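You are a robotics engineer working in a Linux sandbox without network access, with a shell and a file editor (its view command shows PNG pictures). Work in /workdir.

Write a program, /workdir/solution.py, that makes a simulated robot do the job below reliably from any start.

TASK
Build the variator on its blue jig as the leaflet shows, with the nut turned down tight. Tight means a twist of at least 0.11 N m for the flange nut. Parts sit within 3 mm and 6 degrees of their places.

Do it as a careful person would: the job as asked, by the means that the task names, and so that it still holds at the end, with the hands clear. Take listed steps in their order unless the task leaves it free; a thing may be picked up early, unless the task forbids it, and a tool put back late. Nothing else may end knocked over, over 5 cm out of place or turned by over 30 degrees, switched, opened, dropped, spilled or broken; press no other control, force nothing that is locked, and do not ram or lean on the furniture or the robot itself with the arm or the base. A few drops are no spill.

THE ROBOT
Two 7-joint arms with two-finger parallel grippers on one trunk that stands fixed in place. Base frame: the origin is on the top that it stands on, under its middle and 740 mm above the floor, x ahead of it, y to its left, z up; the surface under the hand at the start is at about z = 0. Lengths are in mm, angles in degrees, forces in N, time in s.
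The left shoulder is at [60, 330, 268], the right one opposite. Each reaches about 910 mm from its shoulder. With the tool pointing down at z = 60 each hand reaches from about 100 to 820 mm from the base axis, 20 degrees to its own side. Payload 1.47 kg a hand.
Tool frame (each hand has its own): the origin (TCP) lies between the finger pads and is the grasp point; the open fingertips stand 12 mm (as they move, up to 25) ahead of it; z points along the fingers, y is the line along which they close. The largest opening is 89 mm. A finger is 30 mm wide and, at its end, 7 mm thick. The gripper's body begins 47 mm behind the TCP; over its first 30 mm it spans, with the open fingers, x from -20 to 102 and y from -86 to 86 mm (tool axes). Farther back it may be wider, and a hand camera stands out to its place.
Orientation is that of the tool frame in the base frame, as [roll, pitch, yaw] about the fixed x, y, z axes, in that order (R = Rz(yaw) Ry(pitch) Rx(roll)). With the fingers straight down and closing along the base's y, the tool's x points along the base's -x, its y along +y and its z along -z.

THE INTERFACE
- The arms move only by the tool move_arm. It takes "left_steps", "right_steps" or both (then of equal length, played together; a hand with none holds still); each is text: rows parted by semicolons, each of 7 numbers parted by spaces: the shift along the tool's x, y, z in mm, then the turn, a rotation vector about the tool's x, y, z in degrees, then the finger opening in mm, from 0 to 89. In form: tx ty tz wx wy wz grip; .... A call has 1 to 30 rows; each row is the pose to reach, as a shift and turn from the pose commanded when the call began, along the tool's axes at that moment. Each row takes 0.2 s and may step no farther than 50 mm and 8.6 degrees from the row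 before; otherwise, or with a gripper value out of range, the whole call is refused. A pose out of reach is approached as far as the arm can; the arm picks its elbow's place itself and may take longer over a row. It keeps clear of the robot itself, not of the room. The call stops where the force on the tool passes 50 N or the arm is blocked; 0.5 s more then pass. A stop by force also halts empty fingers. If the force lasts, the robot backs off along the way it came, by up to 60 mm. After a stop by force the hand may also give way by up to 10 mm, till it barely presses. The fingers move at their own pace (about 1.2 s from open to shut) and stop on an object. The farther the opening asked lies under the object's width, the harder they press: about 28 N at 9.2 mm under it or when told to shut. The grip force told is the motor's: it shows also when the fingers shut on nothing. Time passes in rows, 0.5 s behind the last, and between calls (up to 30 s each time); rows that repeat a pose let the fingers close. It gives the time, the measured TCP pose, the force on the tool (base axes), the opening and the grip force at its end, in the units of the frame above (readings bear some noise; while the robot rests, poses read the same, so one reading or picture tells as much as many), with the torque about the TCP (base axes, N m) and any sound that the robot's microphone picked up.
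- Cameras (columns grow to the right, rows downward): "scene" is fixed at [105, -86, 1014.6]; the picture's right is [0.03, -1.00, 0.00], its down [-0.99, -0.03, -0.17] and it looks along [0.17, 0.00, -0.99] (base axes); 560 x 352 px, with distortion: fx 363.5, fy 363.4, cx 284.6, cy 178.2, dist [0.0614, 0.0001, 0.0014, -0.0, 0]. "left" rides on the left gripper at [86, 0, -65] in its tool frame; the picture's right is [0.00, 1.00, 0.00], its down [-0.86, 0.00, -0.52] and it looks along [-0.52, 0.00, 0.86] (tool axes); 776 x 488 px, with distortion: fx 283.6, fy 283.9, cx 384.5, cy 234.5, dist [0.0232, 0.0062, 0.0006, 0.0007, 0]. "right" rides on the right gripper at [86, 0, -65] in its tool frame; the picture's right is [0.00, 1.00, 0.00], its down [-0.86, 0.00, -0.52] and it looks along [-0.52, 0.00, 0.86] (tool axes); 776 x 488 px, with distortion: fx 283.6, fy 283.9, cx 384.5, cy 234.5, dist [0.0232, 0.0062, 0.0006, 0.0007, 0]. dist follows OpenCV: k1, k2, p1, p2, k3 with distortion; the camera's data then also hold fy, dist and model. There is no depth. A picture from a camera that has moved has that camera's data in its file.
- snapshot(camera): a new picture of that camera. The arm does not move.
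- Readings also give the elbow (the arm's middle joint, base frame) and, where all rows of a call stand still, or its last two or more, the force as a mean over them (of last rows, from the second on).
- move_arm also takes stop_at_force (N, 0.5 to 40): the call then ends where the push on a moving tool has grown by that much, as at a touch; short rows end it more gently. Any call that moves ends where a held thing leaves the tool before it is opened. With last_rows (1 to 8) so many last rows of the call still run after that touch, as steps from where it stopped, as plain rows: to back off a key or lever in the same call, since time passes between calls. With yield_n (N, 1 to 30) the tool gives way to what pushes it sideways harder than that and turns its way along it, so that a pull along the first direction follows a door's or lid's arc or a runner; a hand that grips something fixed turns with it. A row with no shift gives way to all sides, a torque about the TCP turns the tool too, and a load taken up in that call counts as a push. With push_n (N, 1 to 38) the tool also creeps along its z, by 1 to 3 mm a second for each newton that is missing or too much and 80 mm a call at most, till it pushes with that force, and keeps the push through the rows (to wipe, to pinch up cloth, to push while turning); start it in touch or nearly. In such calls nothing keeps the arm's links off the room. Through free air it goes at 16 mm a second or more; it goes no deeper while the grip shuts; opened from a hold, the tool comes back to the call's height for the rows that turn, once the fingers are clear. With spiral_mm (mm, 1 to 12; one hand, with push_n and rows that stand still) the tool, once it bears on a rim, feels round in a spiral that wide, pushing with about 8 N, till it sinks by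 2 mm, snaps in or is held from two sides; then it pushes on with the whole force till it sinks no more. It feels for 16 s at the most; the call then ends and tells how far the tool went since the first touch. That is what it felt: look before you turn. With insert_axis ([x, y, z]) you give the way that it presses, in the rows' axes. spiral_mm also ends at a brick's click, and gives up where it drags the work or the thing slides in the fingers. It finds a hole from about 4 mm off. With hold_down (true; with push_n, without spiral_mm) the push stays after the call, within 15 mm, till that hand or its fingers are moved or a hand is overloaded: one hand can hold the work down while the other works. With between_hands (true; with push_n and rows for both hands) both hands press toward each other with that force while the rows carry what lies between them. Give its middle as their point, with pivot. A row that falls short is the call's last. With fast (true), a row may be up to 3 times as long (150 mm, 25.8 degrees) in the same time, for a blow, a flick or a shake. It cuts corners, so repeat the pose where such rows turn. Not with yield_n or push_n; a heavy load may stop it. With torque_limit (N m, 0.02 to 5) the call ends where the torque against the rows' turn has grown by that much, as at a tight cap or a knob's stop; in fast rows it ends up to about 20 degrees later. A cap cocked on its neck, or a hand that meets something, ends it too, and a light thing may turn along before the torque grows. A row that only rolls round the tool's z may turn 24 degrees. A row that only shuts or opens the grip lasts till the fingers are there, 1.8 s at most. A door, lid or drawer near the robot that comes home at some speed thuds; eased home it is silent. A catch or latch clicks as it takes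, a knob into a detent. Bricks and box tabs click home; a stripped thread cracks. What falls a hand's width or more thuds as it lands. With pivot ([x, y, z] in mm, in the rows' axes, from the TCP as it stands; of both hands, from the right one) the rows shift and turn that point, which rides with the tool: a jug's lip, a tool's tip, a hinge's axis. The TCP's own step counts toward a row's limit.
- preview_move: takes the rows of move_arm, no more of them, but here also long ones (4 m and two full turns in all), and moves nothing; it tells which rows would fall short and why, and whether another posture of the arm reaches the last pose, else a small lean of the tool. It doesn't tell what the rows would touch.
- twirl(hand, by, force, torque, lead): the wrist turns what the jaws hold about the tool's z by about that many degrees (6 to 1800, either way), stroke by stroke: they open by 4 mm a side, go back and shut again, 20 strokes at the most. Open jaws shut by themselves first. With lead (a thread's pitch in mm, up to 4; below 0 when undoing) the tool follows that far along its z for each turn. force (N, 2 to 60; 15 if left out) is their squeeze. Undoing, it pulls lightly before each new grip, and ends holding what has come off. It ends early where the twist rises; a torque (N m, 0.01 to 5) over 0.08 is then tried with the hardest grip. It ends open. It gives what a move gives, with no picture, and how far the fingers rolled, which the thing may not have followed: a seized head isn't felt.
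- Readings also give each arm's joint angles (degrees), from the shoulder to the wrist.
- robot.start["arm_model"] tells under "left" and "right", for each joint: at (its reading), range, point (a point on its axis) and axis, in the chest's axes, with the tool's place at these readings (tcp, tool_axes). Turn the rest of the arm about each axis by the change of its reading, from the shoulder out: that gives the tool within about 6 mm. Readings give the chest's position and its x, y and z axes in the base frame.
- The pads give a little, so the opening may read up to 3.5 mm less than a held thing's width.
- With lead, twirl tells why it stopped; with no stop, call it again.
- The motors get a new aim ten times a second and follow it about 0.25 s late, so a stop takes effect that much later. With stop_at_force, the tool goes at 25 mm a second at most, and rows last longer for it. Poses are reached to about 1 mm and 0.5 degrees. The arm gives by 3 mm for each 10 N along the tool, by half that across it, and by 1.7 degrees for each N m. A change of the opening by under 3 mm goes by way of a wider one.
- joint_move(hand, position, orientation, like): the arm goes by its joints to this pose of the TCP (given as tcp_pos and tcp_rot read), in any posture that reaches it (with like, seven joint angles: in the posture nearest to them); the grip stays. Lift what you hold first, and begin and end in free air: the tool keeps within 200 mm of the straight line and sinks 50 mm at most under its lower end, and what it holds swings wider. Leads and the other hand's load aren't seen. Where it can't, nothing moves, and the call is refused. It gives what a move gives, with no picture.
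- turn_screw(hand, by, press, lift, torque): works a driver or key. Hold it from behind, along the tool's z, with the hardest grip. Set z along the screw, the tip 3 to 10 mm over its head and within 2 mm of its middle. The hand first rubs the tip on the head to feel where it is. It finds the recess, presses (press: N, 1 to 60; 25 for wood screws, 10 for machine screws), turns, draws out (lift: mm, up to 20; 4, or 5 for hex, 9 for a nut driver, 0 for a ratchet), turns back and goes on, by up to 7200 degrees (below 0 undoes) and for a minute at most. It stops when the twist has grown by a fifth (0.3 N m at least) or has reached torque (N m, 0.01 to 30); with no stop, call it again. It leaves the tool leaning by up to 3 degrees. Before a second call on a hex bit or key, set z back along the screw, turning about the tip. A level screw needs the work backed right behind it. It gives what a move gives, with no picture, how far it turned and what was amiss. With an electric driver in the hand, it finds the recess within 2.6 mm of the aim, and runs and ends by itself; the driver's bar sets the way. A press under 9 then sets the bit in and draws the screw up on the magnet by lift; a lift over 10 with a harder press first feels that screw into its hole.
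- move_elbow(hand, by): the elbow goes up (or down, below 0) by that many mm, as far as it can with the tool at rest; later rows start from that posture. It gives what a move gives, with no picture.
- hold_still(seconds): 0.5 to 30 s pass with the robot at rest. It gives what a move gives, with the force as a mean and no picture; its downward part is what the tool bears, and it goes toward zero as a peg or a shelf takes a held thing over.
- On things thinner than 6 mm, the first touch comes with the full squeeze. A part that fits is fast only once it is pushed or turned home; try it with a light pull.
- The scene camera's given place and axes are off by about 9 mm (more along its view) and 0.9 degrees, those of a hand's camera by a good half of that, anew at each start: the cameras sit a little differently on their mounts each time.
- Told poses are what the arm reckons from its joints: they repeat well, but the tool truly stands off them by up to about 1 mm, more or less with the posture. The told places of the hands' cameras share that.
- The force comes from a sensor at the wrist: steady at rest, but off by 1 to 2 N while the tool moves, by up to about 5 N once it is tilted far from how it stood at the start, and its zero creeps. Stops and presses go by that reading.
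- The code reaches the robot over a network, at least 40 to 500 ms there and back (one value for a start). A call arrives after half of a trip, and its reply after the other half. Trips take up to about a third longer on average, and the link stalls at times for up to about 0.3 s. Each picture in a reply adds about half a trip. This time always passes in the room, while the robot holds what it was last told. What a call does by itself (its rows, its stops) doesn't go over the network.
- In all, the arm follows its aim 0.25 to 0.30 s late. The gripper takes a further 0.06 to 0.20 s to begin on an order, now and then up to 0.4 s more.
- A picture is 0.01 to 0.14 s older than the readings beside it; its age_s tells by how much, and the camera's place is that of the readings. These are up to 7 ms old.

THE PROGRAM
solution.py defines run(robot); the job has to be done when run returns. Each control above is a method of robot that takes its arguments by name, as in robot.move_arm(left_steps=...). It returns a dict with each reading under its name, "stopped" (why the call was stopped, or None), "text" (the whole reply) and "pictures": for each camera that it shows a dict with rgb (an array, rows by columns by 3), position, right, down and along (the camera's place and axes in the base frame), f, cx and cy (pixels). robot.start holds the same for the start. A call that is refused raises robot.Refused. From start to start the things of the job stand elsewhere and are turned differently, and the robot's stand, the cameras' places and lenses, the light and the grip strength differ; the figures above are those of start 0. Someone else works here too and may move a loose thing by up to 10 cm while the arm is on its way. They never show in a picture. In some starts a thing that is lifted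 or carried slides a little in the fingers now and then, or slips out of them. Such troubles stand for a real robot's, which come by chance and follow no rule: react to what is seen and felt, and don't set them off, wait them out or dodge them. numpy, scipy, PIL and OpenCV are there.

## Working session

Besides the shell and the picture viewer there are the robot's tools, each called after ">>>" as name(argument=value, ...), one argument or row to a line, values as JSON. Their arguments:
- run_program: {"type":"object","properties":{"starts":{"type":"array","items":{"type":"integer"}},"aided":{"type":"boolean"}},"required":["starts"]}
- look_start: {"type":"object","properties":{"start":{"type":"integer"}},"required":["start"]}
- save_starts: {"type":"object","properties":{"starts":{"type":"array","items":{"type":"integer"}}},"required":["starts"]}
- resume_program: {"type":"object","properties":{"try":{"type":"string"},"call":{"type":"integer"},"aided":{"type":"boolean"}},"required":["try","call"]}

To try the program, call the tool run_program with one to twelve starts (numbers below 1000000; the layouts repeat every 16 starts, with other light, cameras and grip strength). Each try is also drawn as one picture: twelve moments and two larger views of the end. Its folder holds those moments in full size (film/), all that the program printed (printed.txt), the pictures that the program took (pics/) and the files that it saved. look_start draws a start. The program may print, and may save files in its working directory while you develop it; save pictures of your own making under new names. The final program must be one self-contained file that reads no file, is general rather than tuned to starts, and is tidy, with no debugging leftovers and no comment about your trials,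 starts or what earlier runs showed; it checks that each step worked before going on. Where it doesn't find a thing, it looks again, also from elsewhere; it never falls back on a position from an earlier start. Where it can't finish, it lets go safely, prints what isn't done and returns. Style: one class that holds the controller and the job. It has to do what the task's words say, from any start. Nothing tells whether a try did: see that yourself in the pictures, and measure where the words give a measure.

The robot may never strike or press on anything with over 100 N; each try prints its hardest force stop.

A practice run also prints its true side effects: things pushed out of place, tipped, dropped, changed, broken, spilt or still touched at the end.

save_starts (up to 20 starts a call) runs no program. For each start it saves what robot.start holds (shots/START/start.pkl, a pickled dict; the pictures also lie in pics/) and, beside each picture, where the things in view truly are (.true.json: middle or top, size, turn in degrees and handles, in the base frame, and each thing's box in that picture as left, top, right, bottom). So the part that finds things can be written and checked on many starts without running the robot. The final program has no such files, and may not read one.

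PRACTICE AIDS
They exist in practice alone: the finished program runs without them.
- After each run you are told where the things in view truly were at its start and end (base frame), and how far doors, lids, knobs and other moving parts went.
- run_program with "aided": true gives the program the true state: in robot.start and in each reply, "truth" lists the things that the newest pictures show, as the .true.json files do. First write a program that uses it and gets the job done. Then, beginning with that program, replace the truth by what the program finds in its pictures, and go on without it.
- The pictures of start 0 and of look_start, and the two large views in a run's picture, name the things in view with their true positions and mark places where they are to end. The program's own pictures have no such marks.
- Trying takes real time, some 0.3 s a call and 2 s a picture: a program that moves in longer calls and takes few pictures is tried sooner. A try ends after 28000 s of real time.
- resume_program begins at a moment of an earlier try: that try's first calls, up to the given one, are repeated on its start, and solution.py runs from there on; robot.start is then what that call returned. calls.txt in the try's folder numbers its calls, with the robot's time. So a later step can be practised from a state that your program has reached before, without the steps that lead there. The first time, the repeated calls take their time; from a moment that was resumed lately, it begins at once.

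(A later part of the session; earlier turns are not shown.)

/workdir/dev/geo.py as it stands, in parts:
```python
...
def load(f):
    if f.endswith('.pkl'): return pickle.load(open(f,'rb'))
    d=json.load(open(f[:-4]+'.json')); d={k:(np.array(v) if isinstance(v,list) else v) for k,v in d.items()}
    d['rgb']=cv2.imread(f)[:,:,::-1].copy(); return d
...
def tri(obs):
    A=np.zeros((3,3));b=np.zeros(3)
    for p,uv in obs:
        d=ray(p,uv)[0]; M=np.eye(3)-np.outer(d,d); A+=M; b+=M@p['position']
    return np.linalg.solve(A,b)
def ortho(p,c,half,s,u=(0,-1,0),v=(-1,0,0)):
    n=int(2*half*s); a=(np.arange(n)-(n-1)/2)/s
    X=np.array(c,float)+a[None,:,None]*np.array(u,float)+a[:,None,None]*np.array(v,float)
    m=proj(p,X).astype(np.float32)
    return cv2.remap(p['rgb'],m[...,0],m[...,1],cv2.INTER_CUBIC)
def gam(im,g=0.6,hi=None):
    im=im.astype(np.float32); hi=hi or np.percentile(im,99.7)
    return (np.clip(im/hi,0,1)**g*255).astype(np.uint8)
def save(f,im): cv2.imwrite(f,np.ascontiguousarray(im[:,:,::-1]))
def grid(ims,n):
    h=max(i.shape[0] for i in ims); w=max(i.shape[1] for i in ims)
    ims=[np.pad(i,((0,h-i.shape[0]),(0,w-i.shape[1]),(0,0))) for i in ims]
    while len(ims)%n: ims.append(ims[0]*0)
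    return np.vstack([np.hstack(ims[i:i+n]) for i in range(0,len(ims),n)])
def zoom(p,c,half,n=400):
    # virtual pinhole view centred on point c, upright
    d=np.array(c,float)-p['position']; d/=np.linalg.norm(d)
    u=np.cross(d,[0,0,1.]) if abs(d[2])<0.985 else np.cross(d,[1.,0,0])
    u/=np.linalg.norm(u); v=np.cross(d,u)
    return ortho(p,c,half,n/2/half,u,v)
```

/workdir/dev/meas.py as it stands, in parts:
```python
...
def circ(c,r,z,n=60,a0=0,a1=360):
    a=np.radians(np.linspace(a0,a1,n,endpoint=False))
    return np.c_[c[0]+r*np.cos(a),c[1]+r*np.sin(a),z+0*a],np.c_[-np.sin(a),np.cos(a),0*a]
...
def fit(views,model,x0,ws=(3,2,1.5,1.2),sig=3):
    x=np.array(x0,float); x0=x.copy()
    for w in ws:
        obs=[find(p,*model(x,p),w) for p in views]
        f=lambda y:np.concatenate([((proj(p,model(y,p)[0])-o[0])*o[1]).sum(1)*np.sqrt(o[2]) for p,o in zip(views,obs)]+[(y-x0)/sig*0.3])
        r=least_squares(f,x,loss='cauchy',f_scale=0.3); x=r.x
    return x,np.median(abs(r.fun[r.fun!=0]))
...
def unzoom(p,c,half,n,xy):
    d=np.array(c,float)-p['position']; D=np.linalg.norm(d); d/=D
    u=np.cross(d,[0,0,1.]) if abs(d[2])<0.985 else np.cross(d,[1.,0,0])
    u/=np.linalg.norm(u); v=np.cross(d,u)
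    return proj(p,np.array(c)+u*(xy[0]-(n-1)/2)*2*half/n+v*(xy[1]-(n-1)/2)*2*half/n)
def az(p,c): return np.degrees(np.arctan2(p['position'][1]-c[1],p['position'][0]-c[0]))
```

View /workdir/dev/a.png

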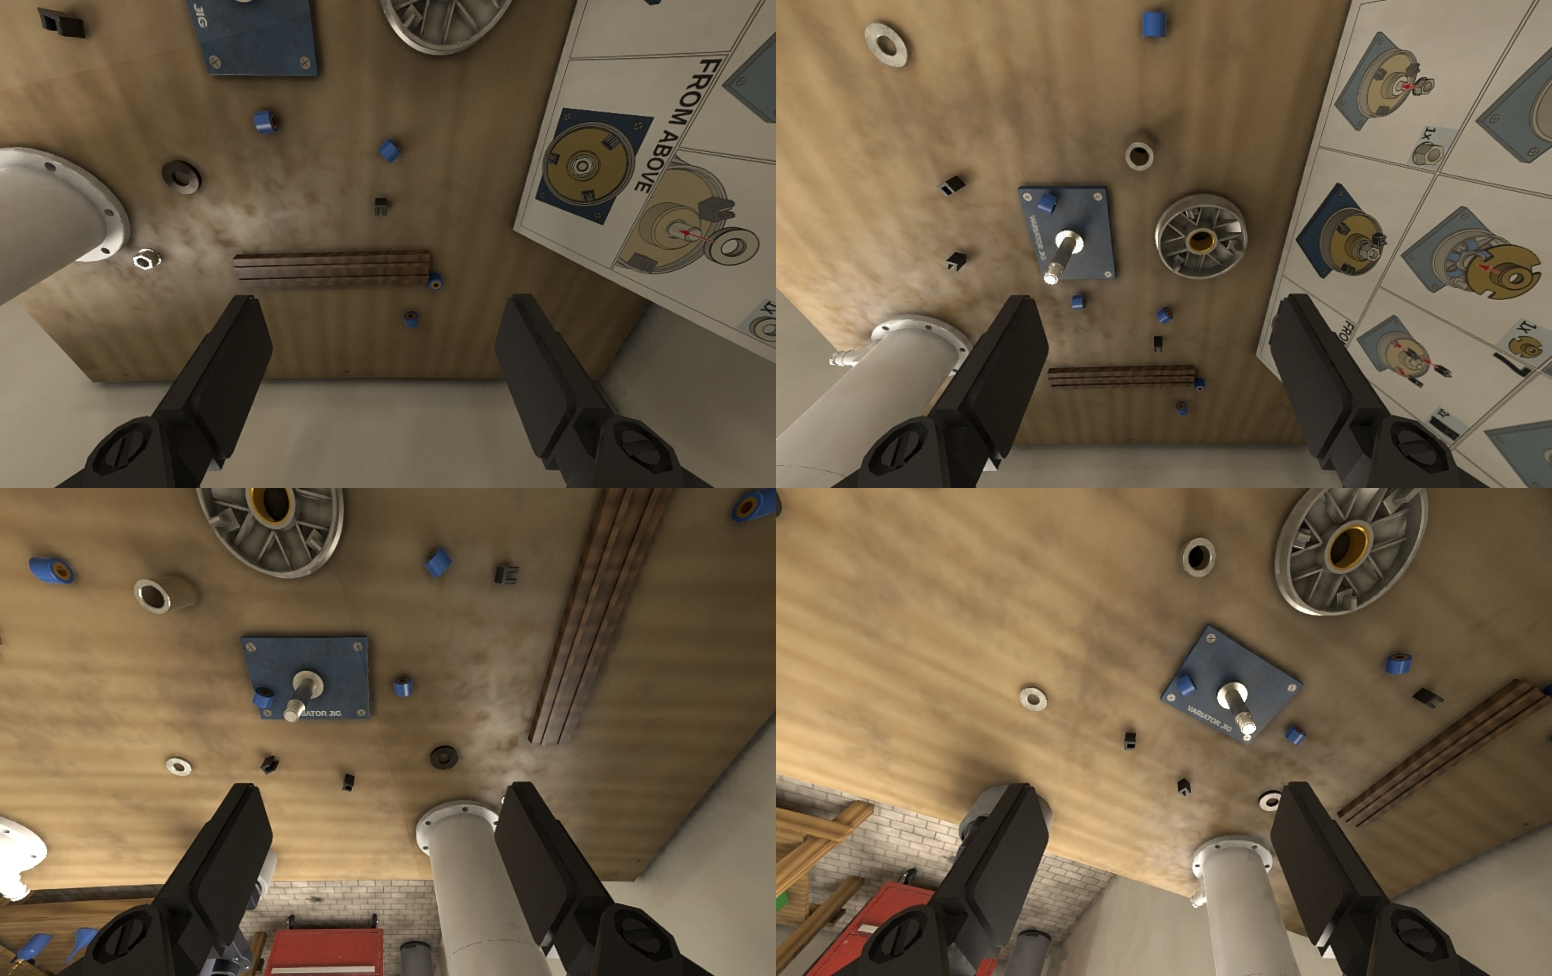

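View /workdir/dev/b.png

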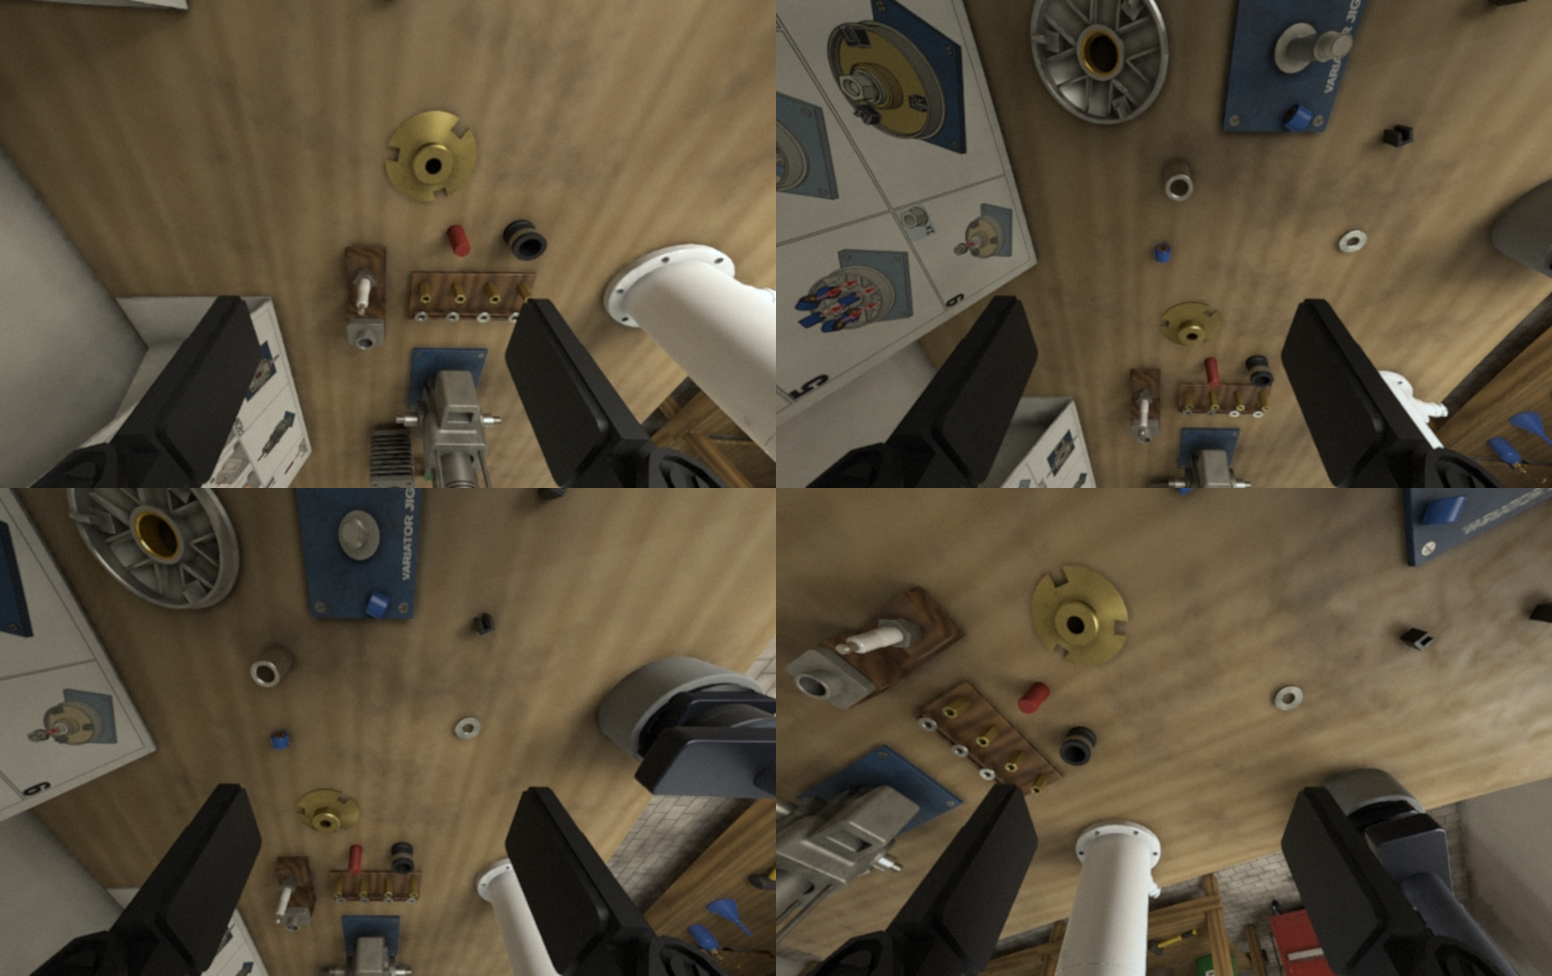

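```bash
cd /workdir/dev; cat ba.py | head -60; python -c "
from meas import *
C=pickle.load(open('cal003.pk','rb'))
print(C.keys())
ims=[]
for k in C:
    if k.startswith('jig'):
        p=C[k]; print(k,p['position'])
        ims.append(gam(zoom(p,[301,-144.2,30],80,700),0.6))
save('a.png',grid(ims,2))
"
```

```text
from geo import *
import glob,sys,itertools
from scipy.optimize import least_squares
from scipy.sparse import lil_matrix
from scipy.spatial.transform import Rotation as Rot
def fix(p,x):
    q=dict(p); R=Rc(p); u,_,vt=np.linalg.svd(R); R=u@vt
    q['position']=p['position']+x[:3]@R
    R2=Rot.from_rotvec(x[3:6],degrees=True).as_matrix().T@R
    q['right'],q['down'],q['along']=R2
    if len(x)>6:
        q['f']=p['f']+x[6]; q['fy']=p['fy']+x[6]; q['cx']=p['cx']+x[7]; q['cy']=p['cy']+x[8]; d=np.array(p['dist']).copy(); d[0]+=x[9]*0.01; q['dist']=d
    return q
def run(files,free_int=True,ps=0.3):
    P=[load(f) for f in files]
    sift=cv2.SIFT_create(1500,contrastThreshold=0.015)
    F=[]
    for p in P:
        g=cv2.cvtColor(gam(p['rgb'],0.7),cv2.COLOR_RGB2GRAY)
        m=np.full(g.shape,255,np.uint8); m[295:,:295]=0; m[295:,480:]=0
        k,d=sift.detectAndCompute(g,m); F.append((np.array([x.pt for x in k])-0.25,d))
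    obs=[];X=[]
    for i,j in itertools.combinations(range(len(P)),2):
        ms=cv2.BFMatcher().knnMatch(F[i][1],F[j][1],k=2); good=[]
        for a,b in ms:
            if a.distance<0.7*b.distance:
                u,v=F[i][0][a.queryIdx],F[j][0][a.trainIdx]
                if ray(P[i],u)[0]@ray(P[j],v)[0]>np.cos(np.radians(5)): continue
                x=tri([(P[i],u),(P[j],v)])
                if x[2]<-15 or x[2]>260 or np.linalg.norm(x-P[i]['position'])>350 or np.linalg.norm(x-P[j]['position'])>350 or np.linalg.norm(x-P[i]['position'])<60: continue
                if np.linalg.norm(proj(P[i],x)-u)<12 and np.linalg.norm(proj(P[j],x)-v)<12: good.append((x,u,v))
        if len(good)>=6:
            idx=np.random.RandomState(0).permutation(len(good))[:25]
            for g in idx:
                x,u,v=good[g]; obs.append((i,j,u,v))
    I=np.array([o[0] for o in obs]);J=np.array([o[1] for o in obs]);U=np.array([o[2] for o in obs]);V=np.array([o[3] for o in obs])
    print(len(obs),'pairs')
    def res(z,full=False):
        A=np.zeros((len(I),3));B=A.copy();C=A.copy();D=A.copy()
        for k,p in enumerate(P):
            q=fix(p,z[:10]); q=fix(q,z[10+6*k:16+6*k])
            if (I==k).any(): A[I==k]=ray(q,U[I==k]); C[I==k]=q['position']
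            if (J==k).any(): B[J==k]=ray(q,V[J==k]); D[J==k]=q['position']
        n=np.cross(A,B); nn=np.linalg.norm(n,axis=1,keepdims=True); n/=nn
        t=np.einsum('ij,ij->i',np.cross(D-C,B),n)/nn[:,0]; s=np.einsum('ij,ij->i',np.cross(D-C,A),n)/nn[:,0]
        e=np.einsum('ij,ij->i',D-C,n)/np.hypot(t,s)*283
        if full: return e,C+A*t[:,None]
        e=e/0.3; e=np.sign(e)*np.sqrt(np.log1p(e*e))
        return np.r_[e,z[:6]/[5,5,5,.5,.5,.5],z[6:10]/(5 if free_int else 1e-3),(z[10:].reshape(-1,6)/np.array([ps,ps,ps,ps/5,ps/5,ps/5])).ravel()]
    z=np.zeros(10+6*len(P))
    r=least_squares(lambda y:res(np.r_[y,z[6:]]),z[:6]); z[:6]=r.x; print(r.x.round(2),np.median(abs(res(z,True)[0])))
    r=least_squares(res,z,max_nfev=25); z=r.x
    e,X=res(z,True); print(z[:10].round(2),np.median(abs(e)),'sd',np.sqrt(np.diag(np.linalg.inv(r.jac.T@r.jac)))[:10].round(2),z[10:].reshape(-1,6).std(0).round(2))
    t=X[(abs(X[:,2])<4)&(abs(e)<.5)]; print('table z',np.median(t[:,2]),len(t))
    return z,P
if __name__=='__main__':
    files=sorted(glob.glob('../runs/003_start0/*.pkl')+glob.glob('../runs/002_start0/*.pkl'))
    z,P=run(files,True)
    z,P=run(files,False)
    pickle.dump({f.split('/')[-1][:-4]:fix(fix(p,z[:10]),z[10+6*k:16+6*k]) for k,(f,p) in enumerate(zip(files,P))},open('cal003.pk','wb'))
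dict_keys(['snap001', 'snap002', 'snap003', 'snap004', 'snap005', 'snap006', 'snap007', 'snap008', 'snap009', 'snap010', 'snap011', 'abv', 'fin', 'guide_-121_0_0', 'guide_-121_70_0', 'guide_-166_70_0', 'guide_-211_0_0', 'guide_-211_70_0', 'guide_-31_0_0', 'guide_-31_70_0', 'guide_-76_70_0', 'jig_-90_10_0', 'jig_-90_130_0', 'jig_0_10_0', 'jig_0_130_0', 'nut_-31_0_0', 'nut_-31_70_0', 'nut_-60_70_0', 'p4', 'p5', 'p6', 'p7', 'p8', 'pul_-120_10_0', 'pul_-120_70_0', 'pul_-180_10_0', 'pul_-180_70_0', 'pul_-60_10_0', 'pul_-60_70_0', 'pul_0_10_0', 'pul_0_70_0', 'ramp_-45_70_0', 'ramp_-90_10_0', 'ramp_-90_70_0', 'ramp_0_10_0', 'ramp_0_70_0'])
jig_-90_10_0 [ 305.68964908 -128.97822102  181.77235379]
jig_-90_130_0 [306.65648558  -8.43666626 183.6079691 ]
jig_0_10_0 [ 290.80123281 -143.23117529  182.10277667]
jig_0_130_0 [ 170.82767131 -143.9945187   181.66631709]
```

View /workdir/dev/a.png

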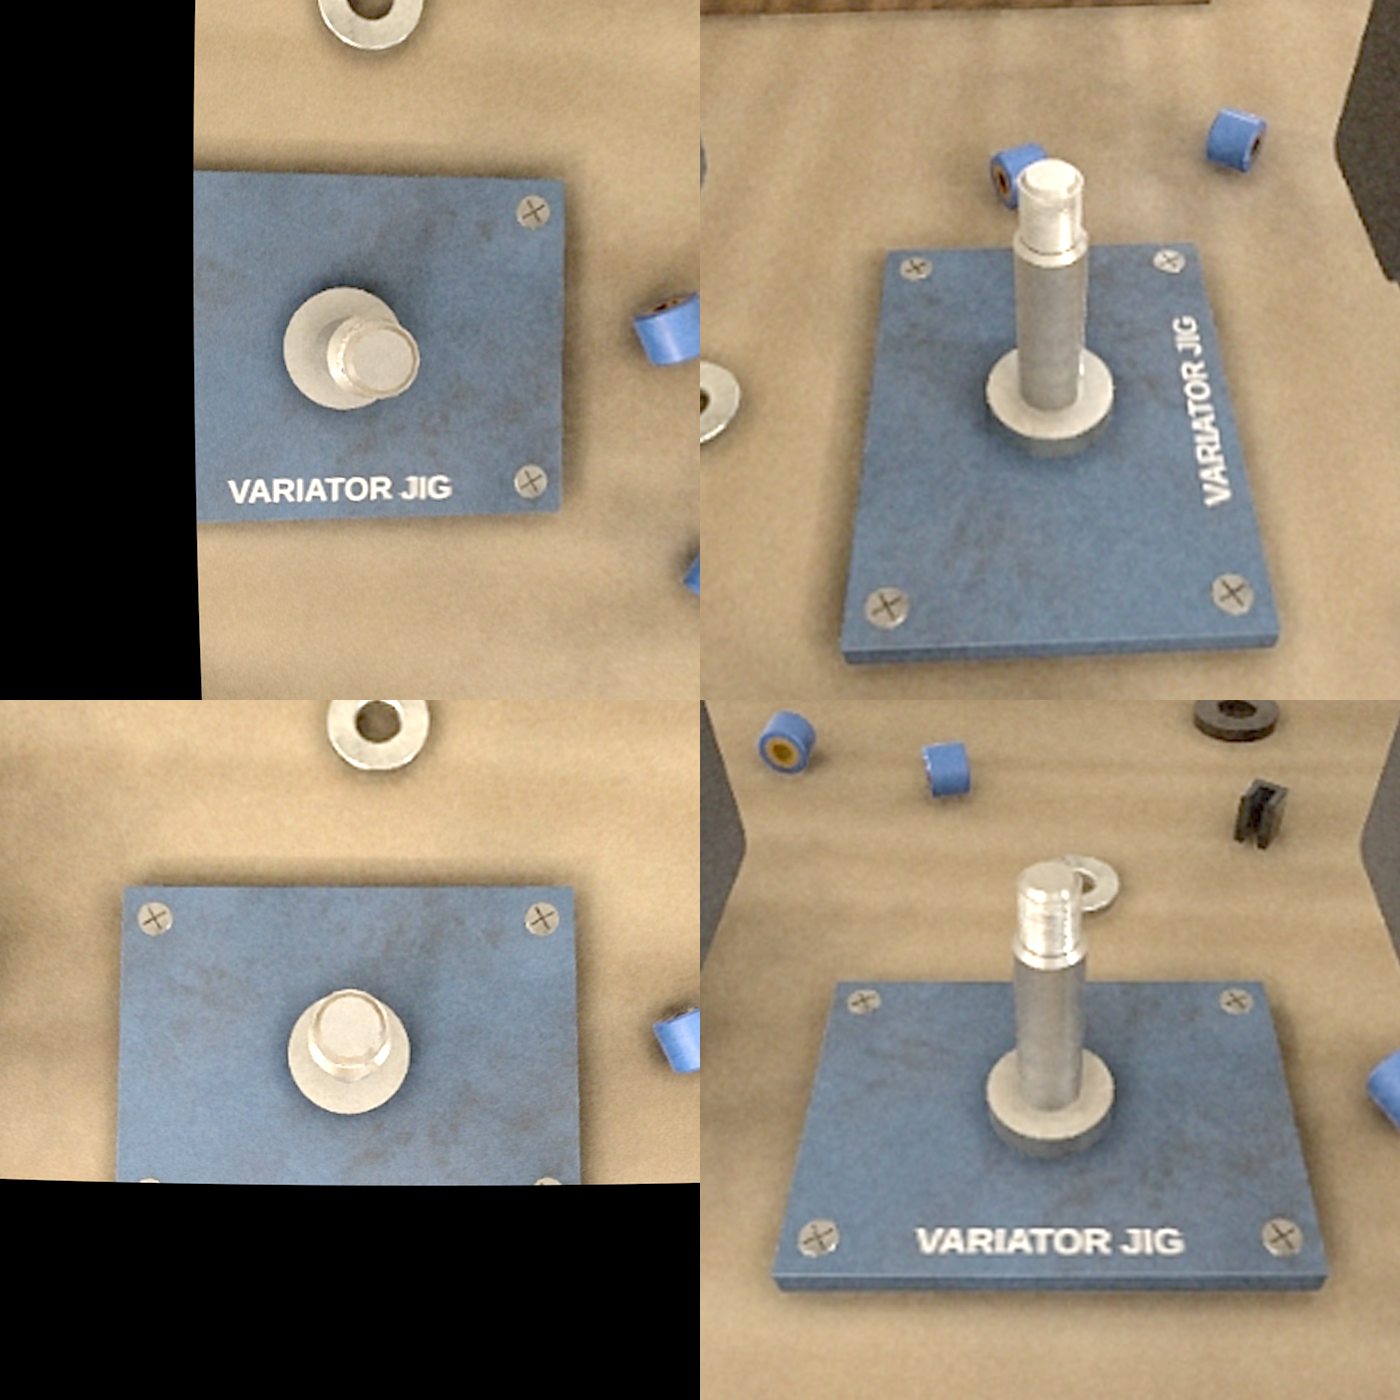

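```bash
cd /workdir/dev; cat > m4.py <<'E'
from meas import *
C=pickle.load(open('cal003.pk','rb'))
V=[C[k] for k in ('jig_-90_10_0','jig_-90_130_0','jig_0_10_0','jig_0_130_0')]
c=[301,-144.2,30]
def T(l): 
    return tri([(V[i],unzoom(V[i],c,80,700,(x%700,y%700))) for i,x,y in l])
S=[T([(0,533,212),(1,915,267),(2,540,918),(3,1236,1000)]),T([(0,531,482),(1,1169,260),(3,1282,1237)]),T([(1,886,606),(2,154,918),(3,863,1001)]),T([(1,1232,593),(3,818,1238)])]
for s in S:
    x,r=fit(V,lambda x,p:circ(x,x[3],x[2],24),[*s,4.4],ws=(1.5,1.2,1.2)); print('screw',(x-[301,-144.2,0,0]).round(2),r)
print('corner',T([(0,566,181),(1,888,251),(2,574,887),(3,1260,983)])-[301,-144.2,0],T([(0,561,511),(1,1194,244),(3,1328,1275)])-[301,-144.2,0],T([(1,840,648),(2,124,887),(3,838,982)])-[301,-144.2,0],T([(1,1277,631),(3,775,1276)])-[301,-144.2,0])
print('top',T([(0,384,358),(1,1051,178),(2,349,1026),(3,1050,877)])-[301,-144.2,0])
x,r=fit(V,lambda x,p:circ(x,x[3],x[2],60,az(p,x)-100,az(p,x)+100),[301,-144.2,16,15],ws=(1.5,1.2,1.2)); print('collar',x.round(2),r)
ims=[]
for p in (V[1],V[3]):
    a=np.radians(az(p,x)); u=np.array([-np.sin(a),np.cos(a),0])
    im=gam(ortho(p,[x[0],x[1],66],18,20,u,(0,0,-1)),1.0).copy()
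    for z in range(50,84,2): cv2.line(im,(0,int(360-(z-66)*20)),(40,int(360-(z-66)*20)),(255,0,0),1); cv2.putText(im,str(z),(42,int(365-(z-66)*20)),0,.5,(255,0,0))
    for r in (-7.5,-6,6,7.5): cv2.line(im,(int(360+r*20),0),(int(360+r*20),720),(255,0,0),1)
    ims.append(im)
save('a.png',grid(ims,2))
E
python m4.py
```

```text
screw [ 35.84 -51.09   8.82   4.46] 0.17865419074050337
screw [-36.26 -51.09   8.79   4.42] 0.13278323547308254
screw [35.94 51.13  8.7   4.44] 0.16153784913000166
screw [-36.28  51.02   8.75   4.43] 0.09772992457561461
corner [ 44.61055008 -60.12442551   7.31931186] [-44.82651722 -59.91440021   7.40781057] [44.61994869 59.42218922  7.82078612] [-44.42854086  59.03858258   7.16936909]
top [ 1.18077826e-01 -3.85962487e-03  7.89661683e+01]
collar [ 300.99 -144.12   16.24   15.  ] 0.16883418954887802
```

View /workdir/dev/a.png

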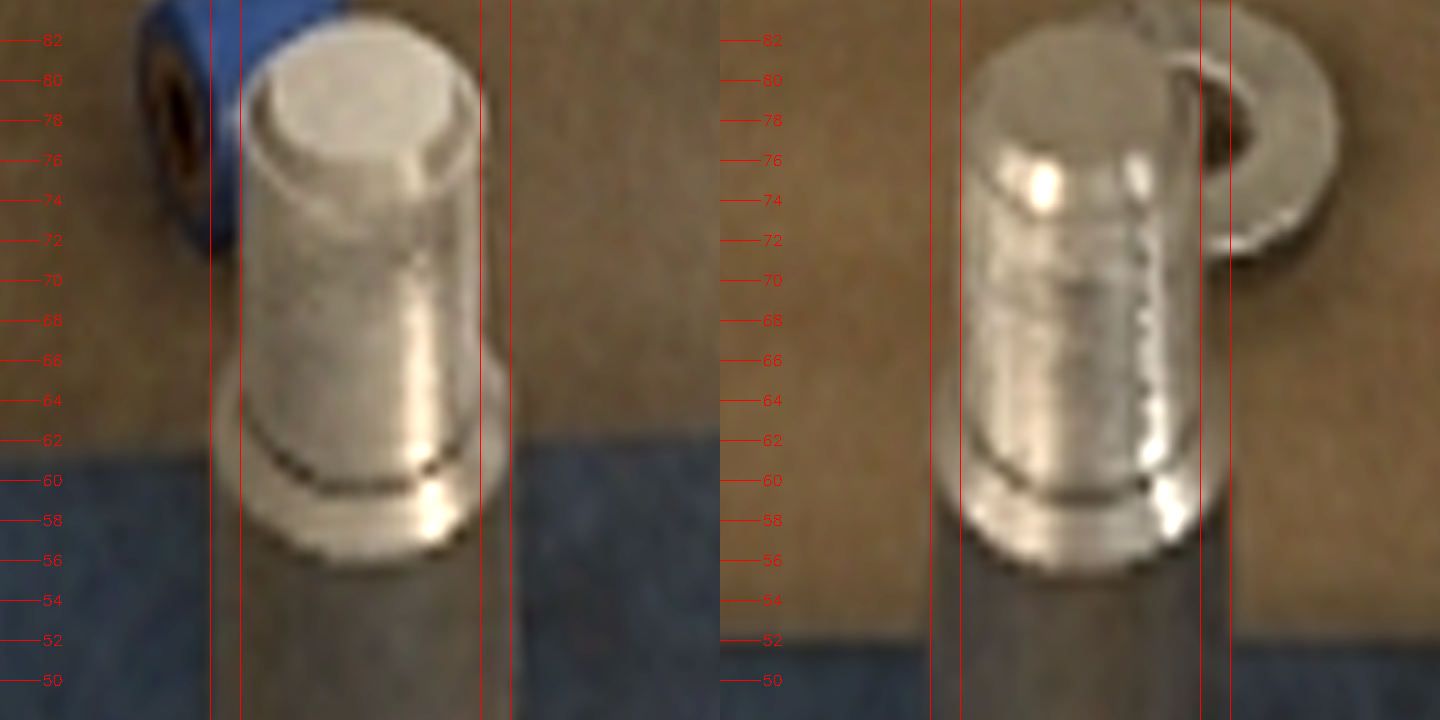

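```bash
cd /workdir/dev; python -c "
from meas import *
C=pickle.load(open('cal003.pk','rb'))
ims=[gam(zoom(C[k],[321,7,20],56,560),0.6) for k in ('pul_0_10_0','pul_0_70_0','pul_-60_70_0')]+[gam(zoom(C[k],[396,153,10],50,560),0.6) for k in ('ramp_0_10_0','ramp_0_70_0','ramp_-45_70_0')]
save('a.png',grid(ims,3))
ims=[gam(zoom(C[k],[423,-216,9],18,280),0.6) for k in C if k.startswith('guide')]+[gam(zoom(C[k],[424,25,6],18,280),0.6) for k in C if k.startswith('nut')]
save('b.png',grid(ims,6))
st=pickle.load(open('../shots/0/start.pkl','rb'))
for h in ('left','right'): print(st['arm_model'][h])
"
```

```text
{'at': [12.0, 23.57, 27.88, 81.08, -11.05, 78.01, -139.81], 'range': [[-175.0, 175.0], [-116.0, 118.0], [-175.0, 175.0], [-3.0, 181.0], [-175.0, 175.0], [-95.0, 178.0], [-175.0, 175.0]], 'point': [[60.0, 330.0, 0.0], [60.0, 330.0, 0.0], [174.6, 305.6, 268.6], [211.1, 272.8, 250.0], [488.7, 57.8, 253.5], [488.7, 57.8, 253.5], [546.9, 8.7, 156.5]], 'axis': [[0.0, 0.0, -1.0], [0.2079, 0.9781, 0.0], [-0.3912, 0.0832, -0.9165], [0.603, 0.7755, -0.187], [-0.7475, 0.6312, 0.2071], [0.6452, 0.764, 0.0004], [-0.0008, 0.0001, 1.0]], 'slides': [False, False, False, False, False, False, False], 'tcp': [547.0, 8.7, 6.7], 'tool_axes': [[-1.0, -0.0001, -0.0008], [-0.0001, 1.0, -0.0001], [0.0008, -0.0001, -1.0]]}
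{'at': [69.96, -50.37, -39.54, 129.87, -29.48, 92.71, -139.33], 'range': [[-175.0, 175.0], [-116.0, 118.0], [-175.0, 175.0], [-3.0, 181.0], [-175.0, 175.0], [-95.0, 178.0], [-175.0, 175.0]], 'point': [[60.0, -330.0, 0.0], [60.0, -330.0, 0.0], [-17.3, -542.0, 186.9], [22.9, -529.2, 218.1], [304.8, -337.1, 301.6], [304.8, -337.1, 301.6], [362.5, -287.7, 204.6]], 'axis': [[0.0, 0.0, 1.0], [-0.9395, 0.3426, 0.0], [-0.2639, -0.7236, 0.6378], [-0.5854, 0.6457, 0.4903], [0.7575, 0.6511, 0.047], [-0.6518, 0.7584, -0.0016], [0.0008, -0.0013, -1.0]], 'slides': [False, False, False, False, False, False, False], 'tcp': [362.6, -287.9, 54.8], 'tool_axes': [[-1.0, 0.0, -0.0008], [0.0, 1.0, -0.0013], [0.0008, -0.0013, -1.0]]}
```

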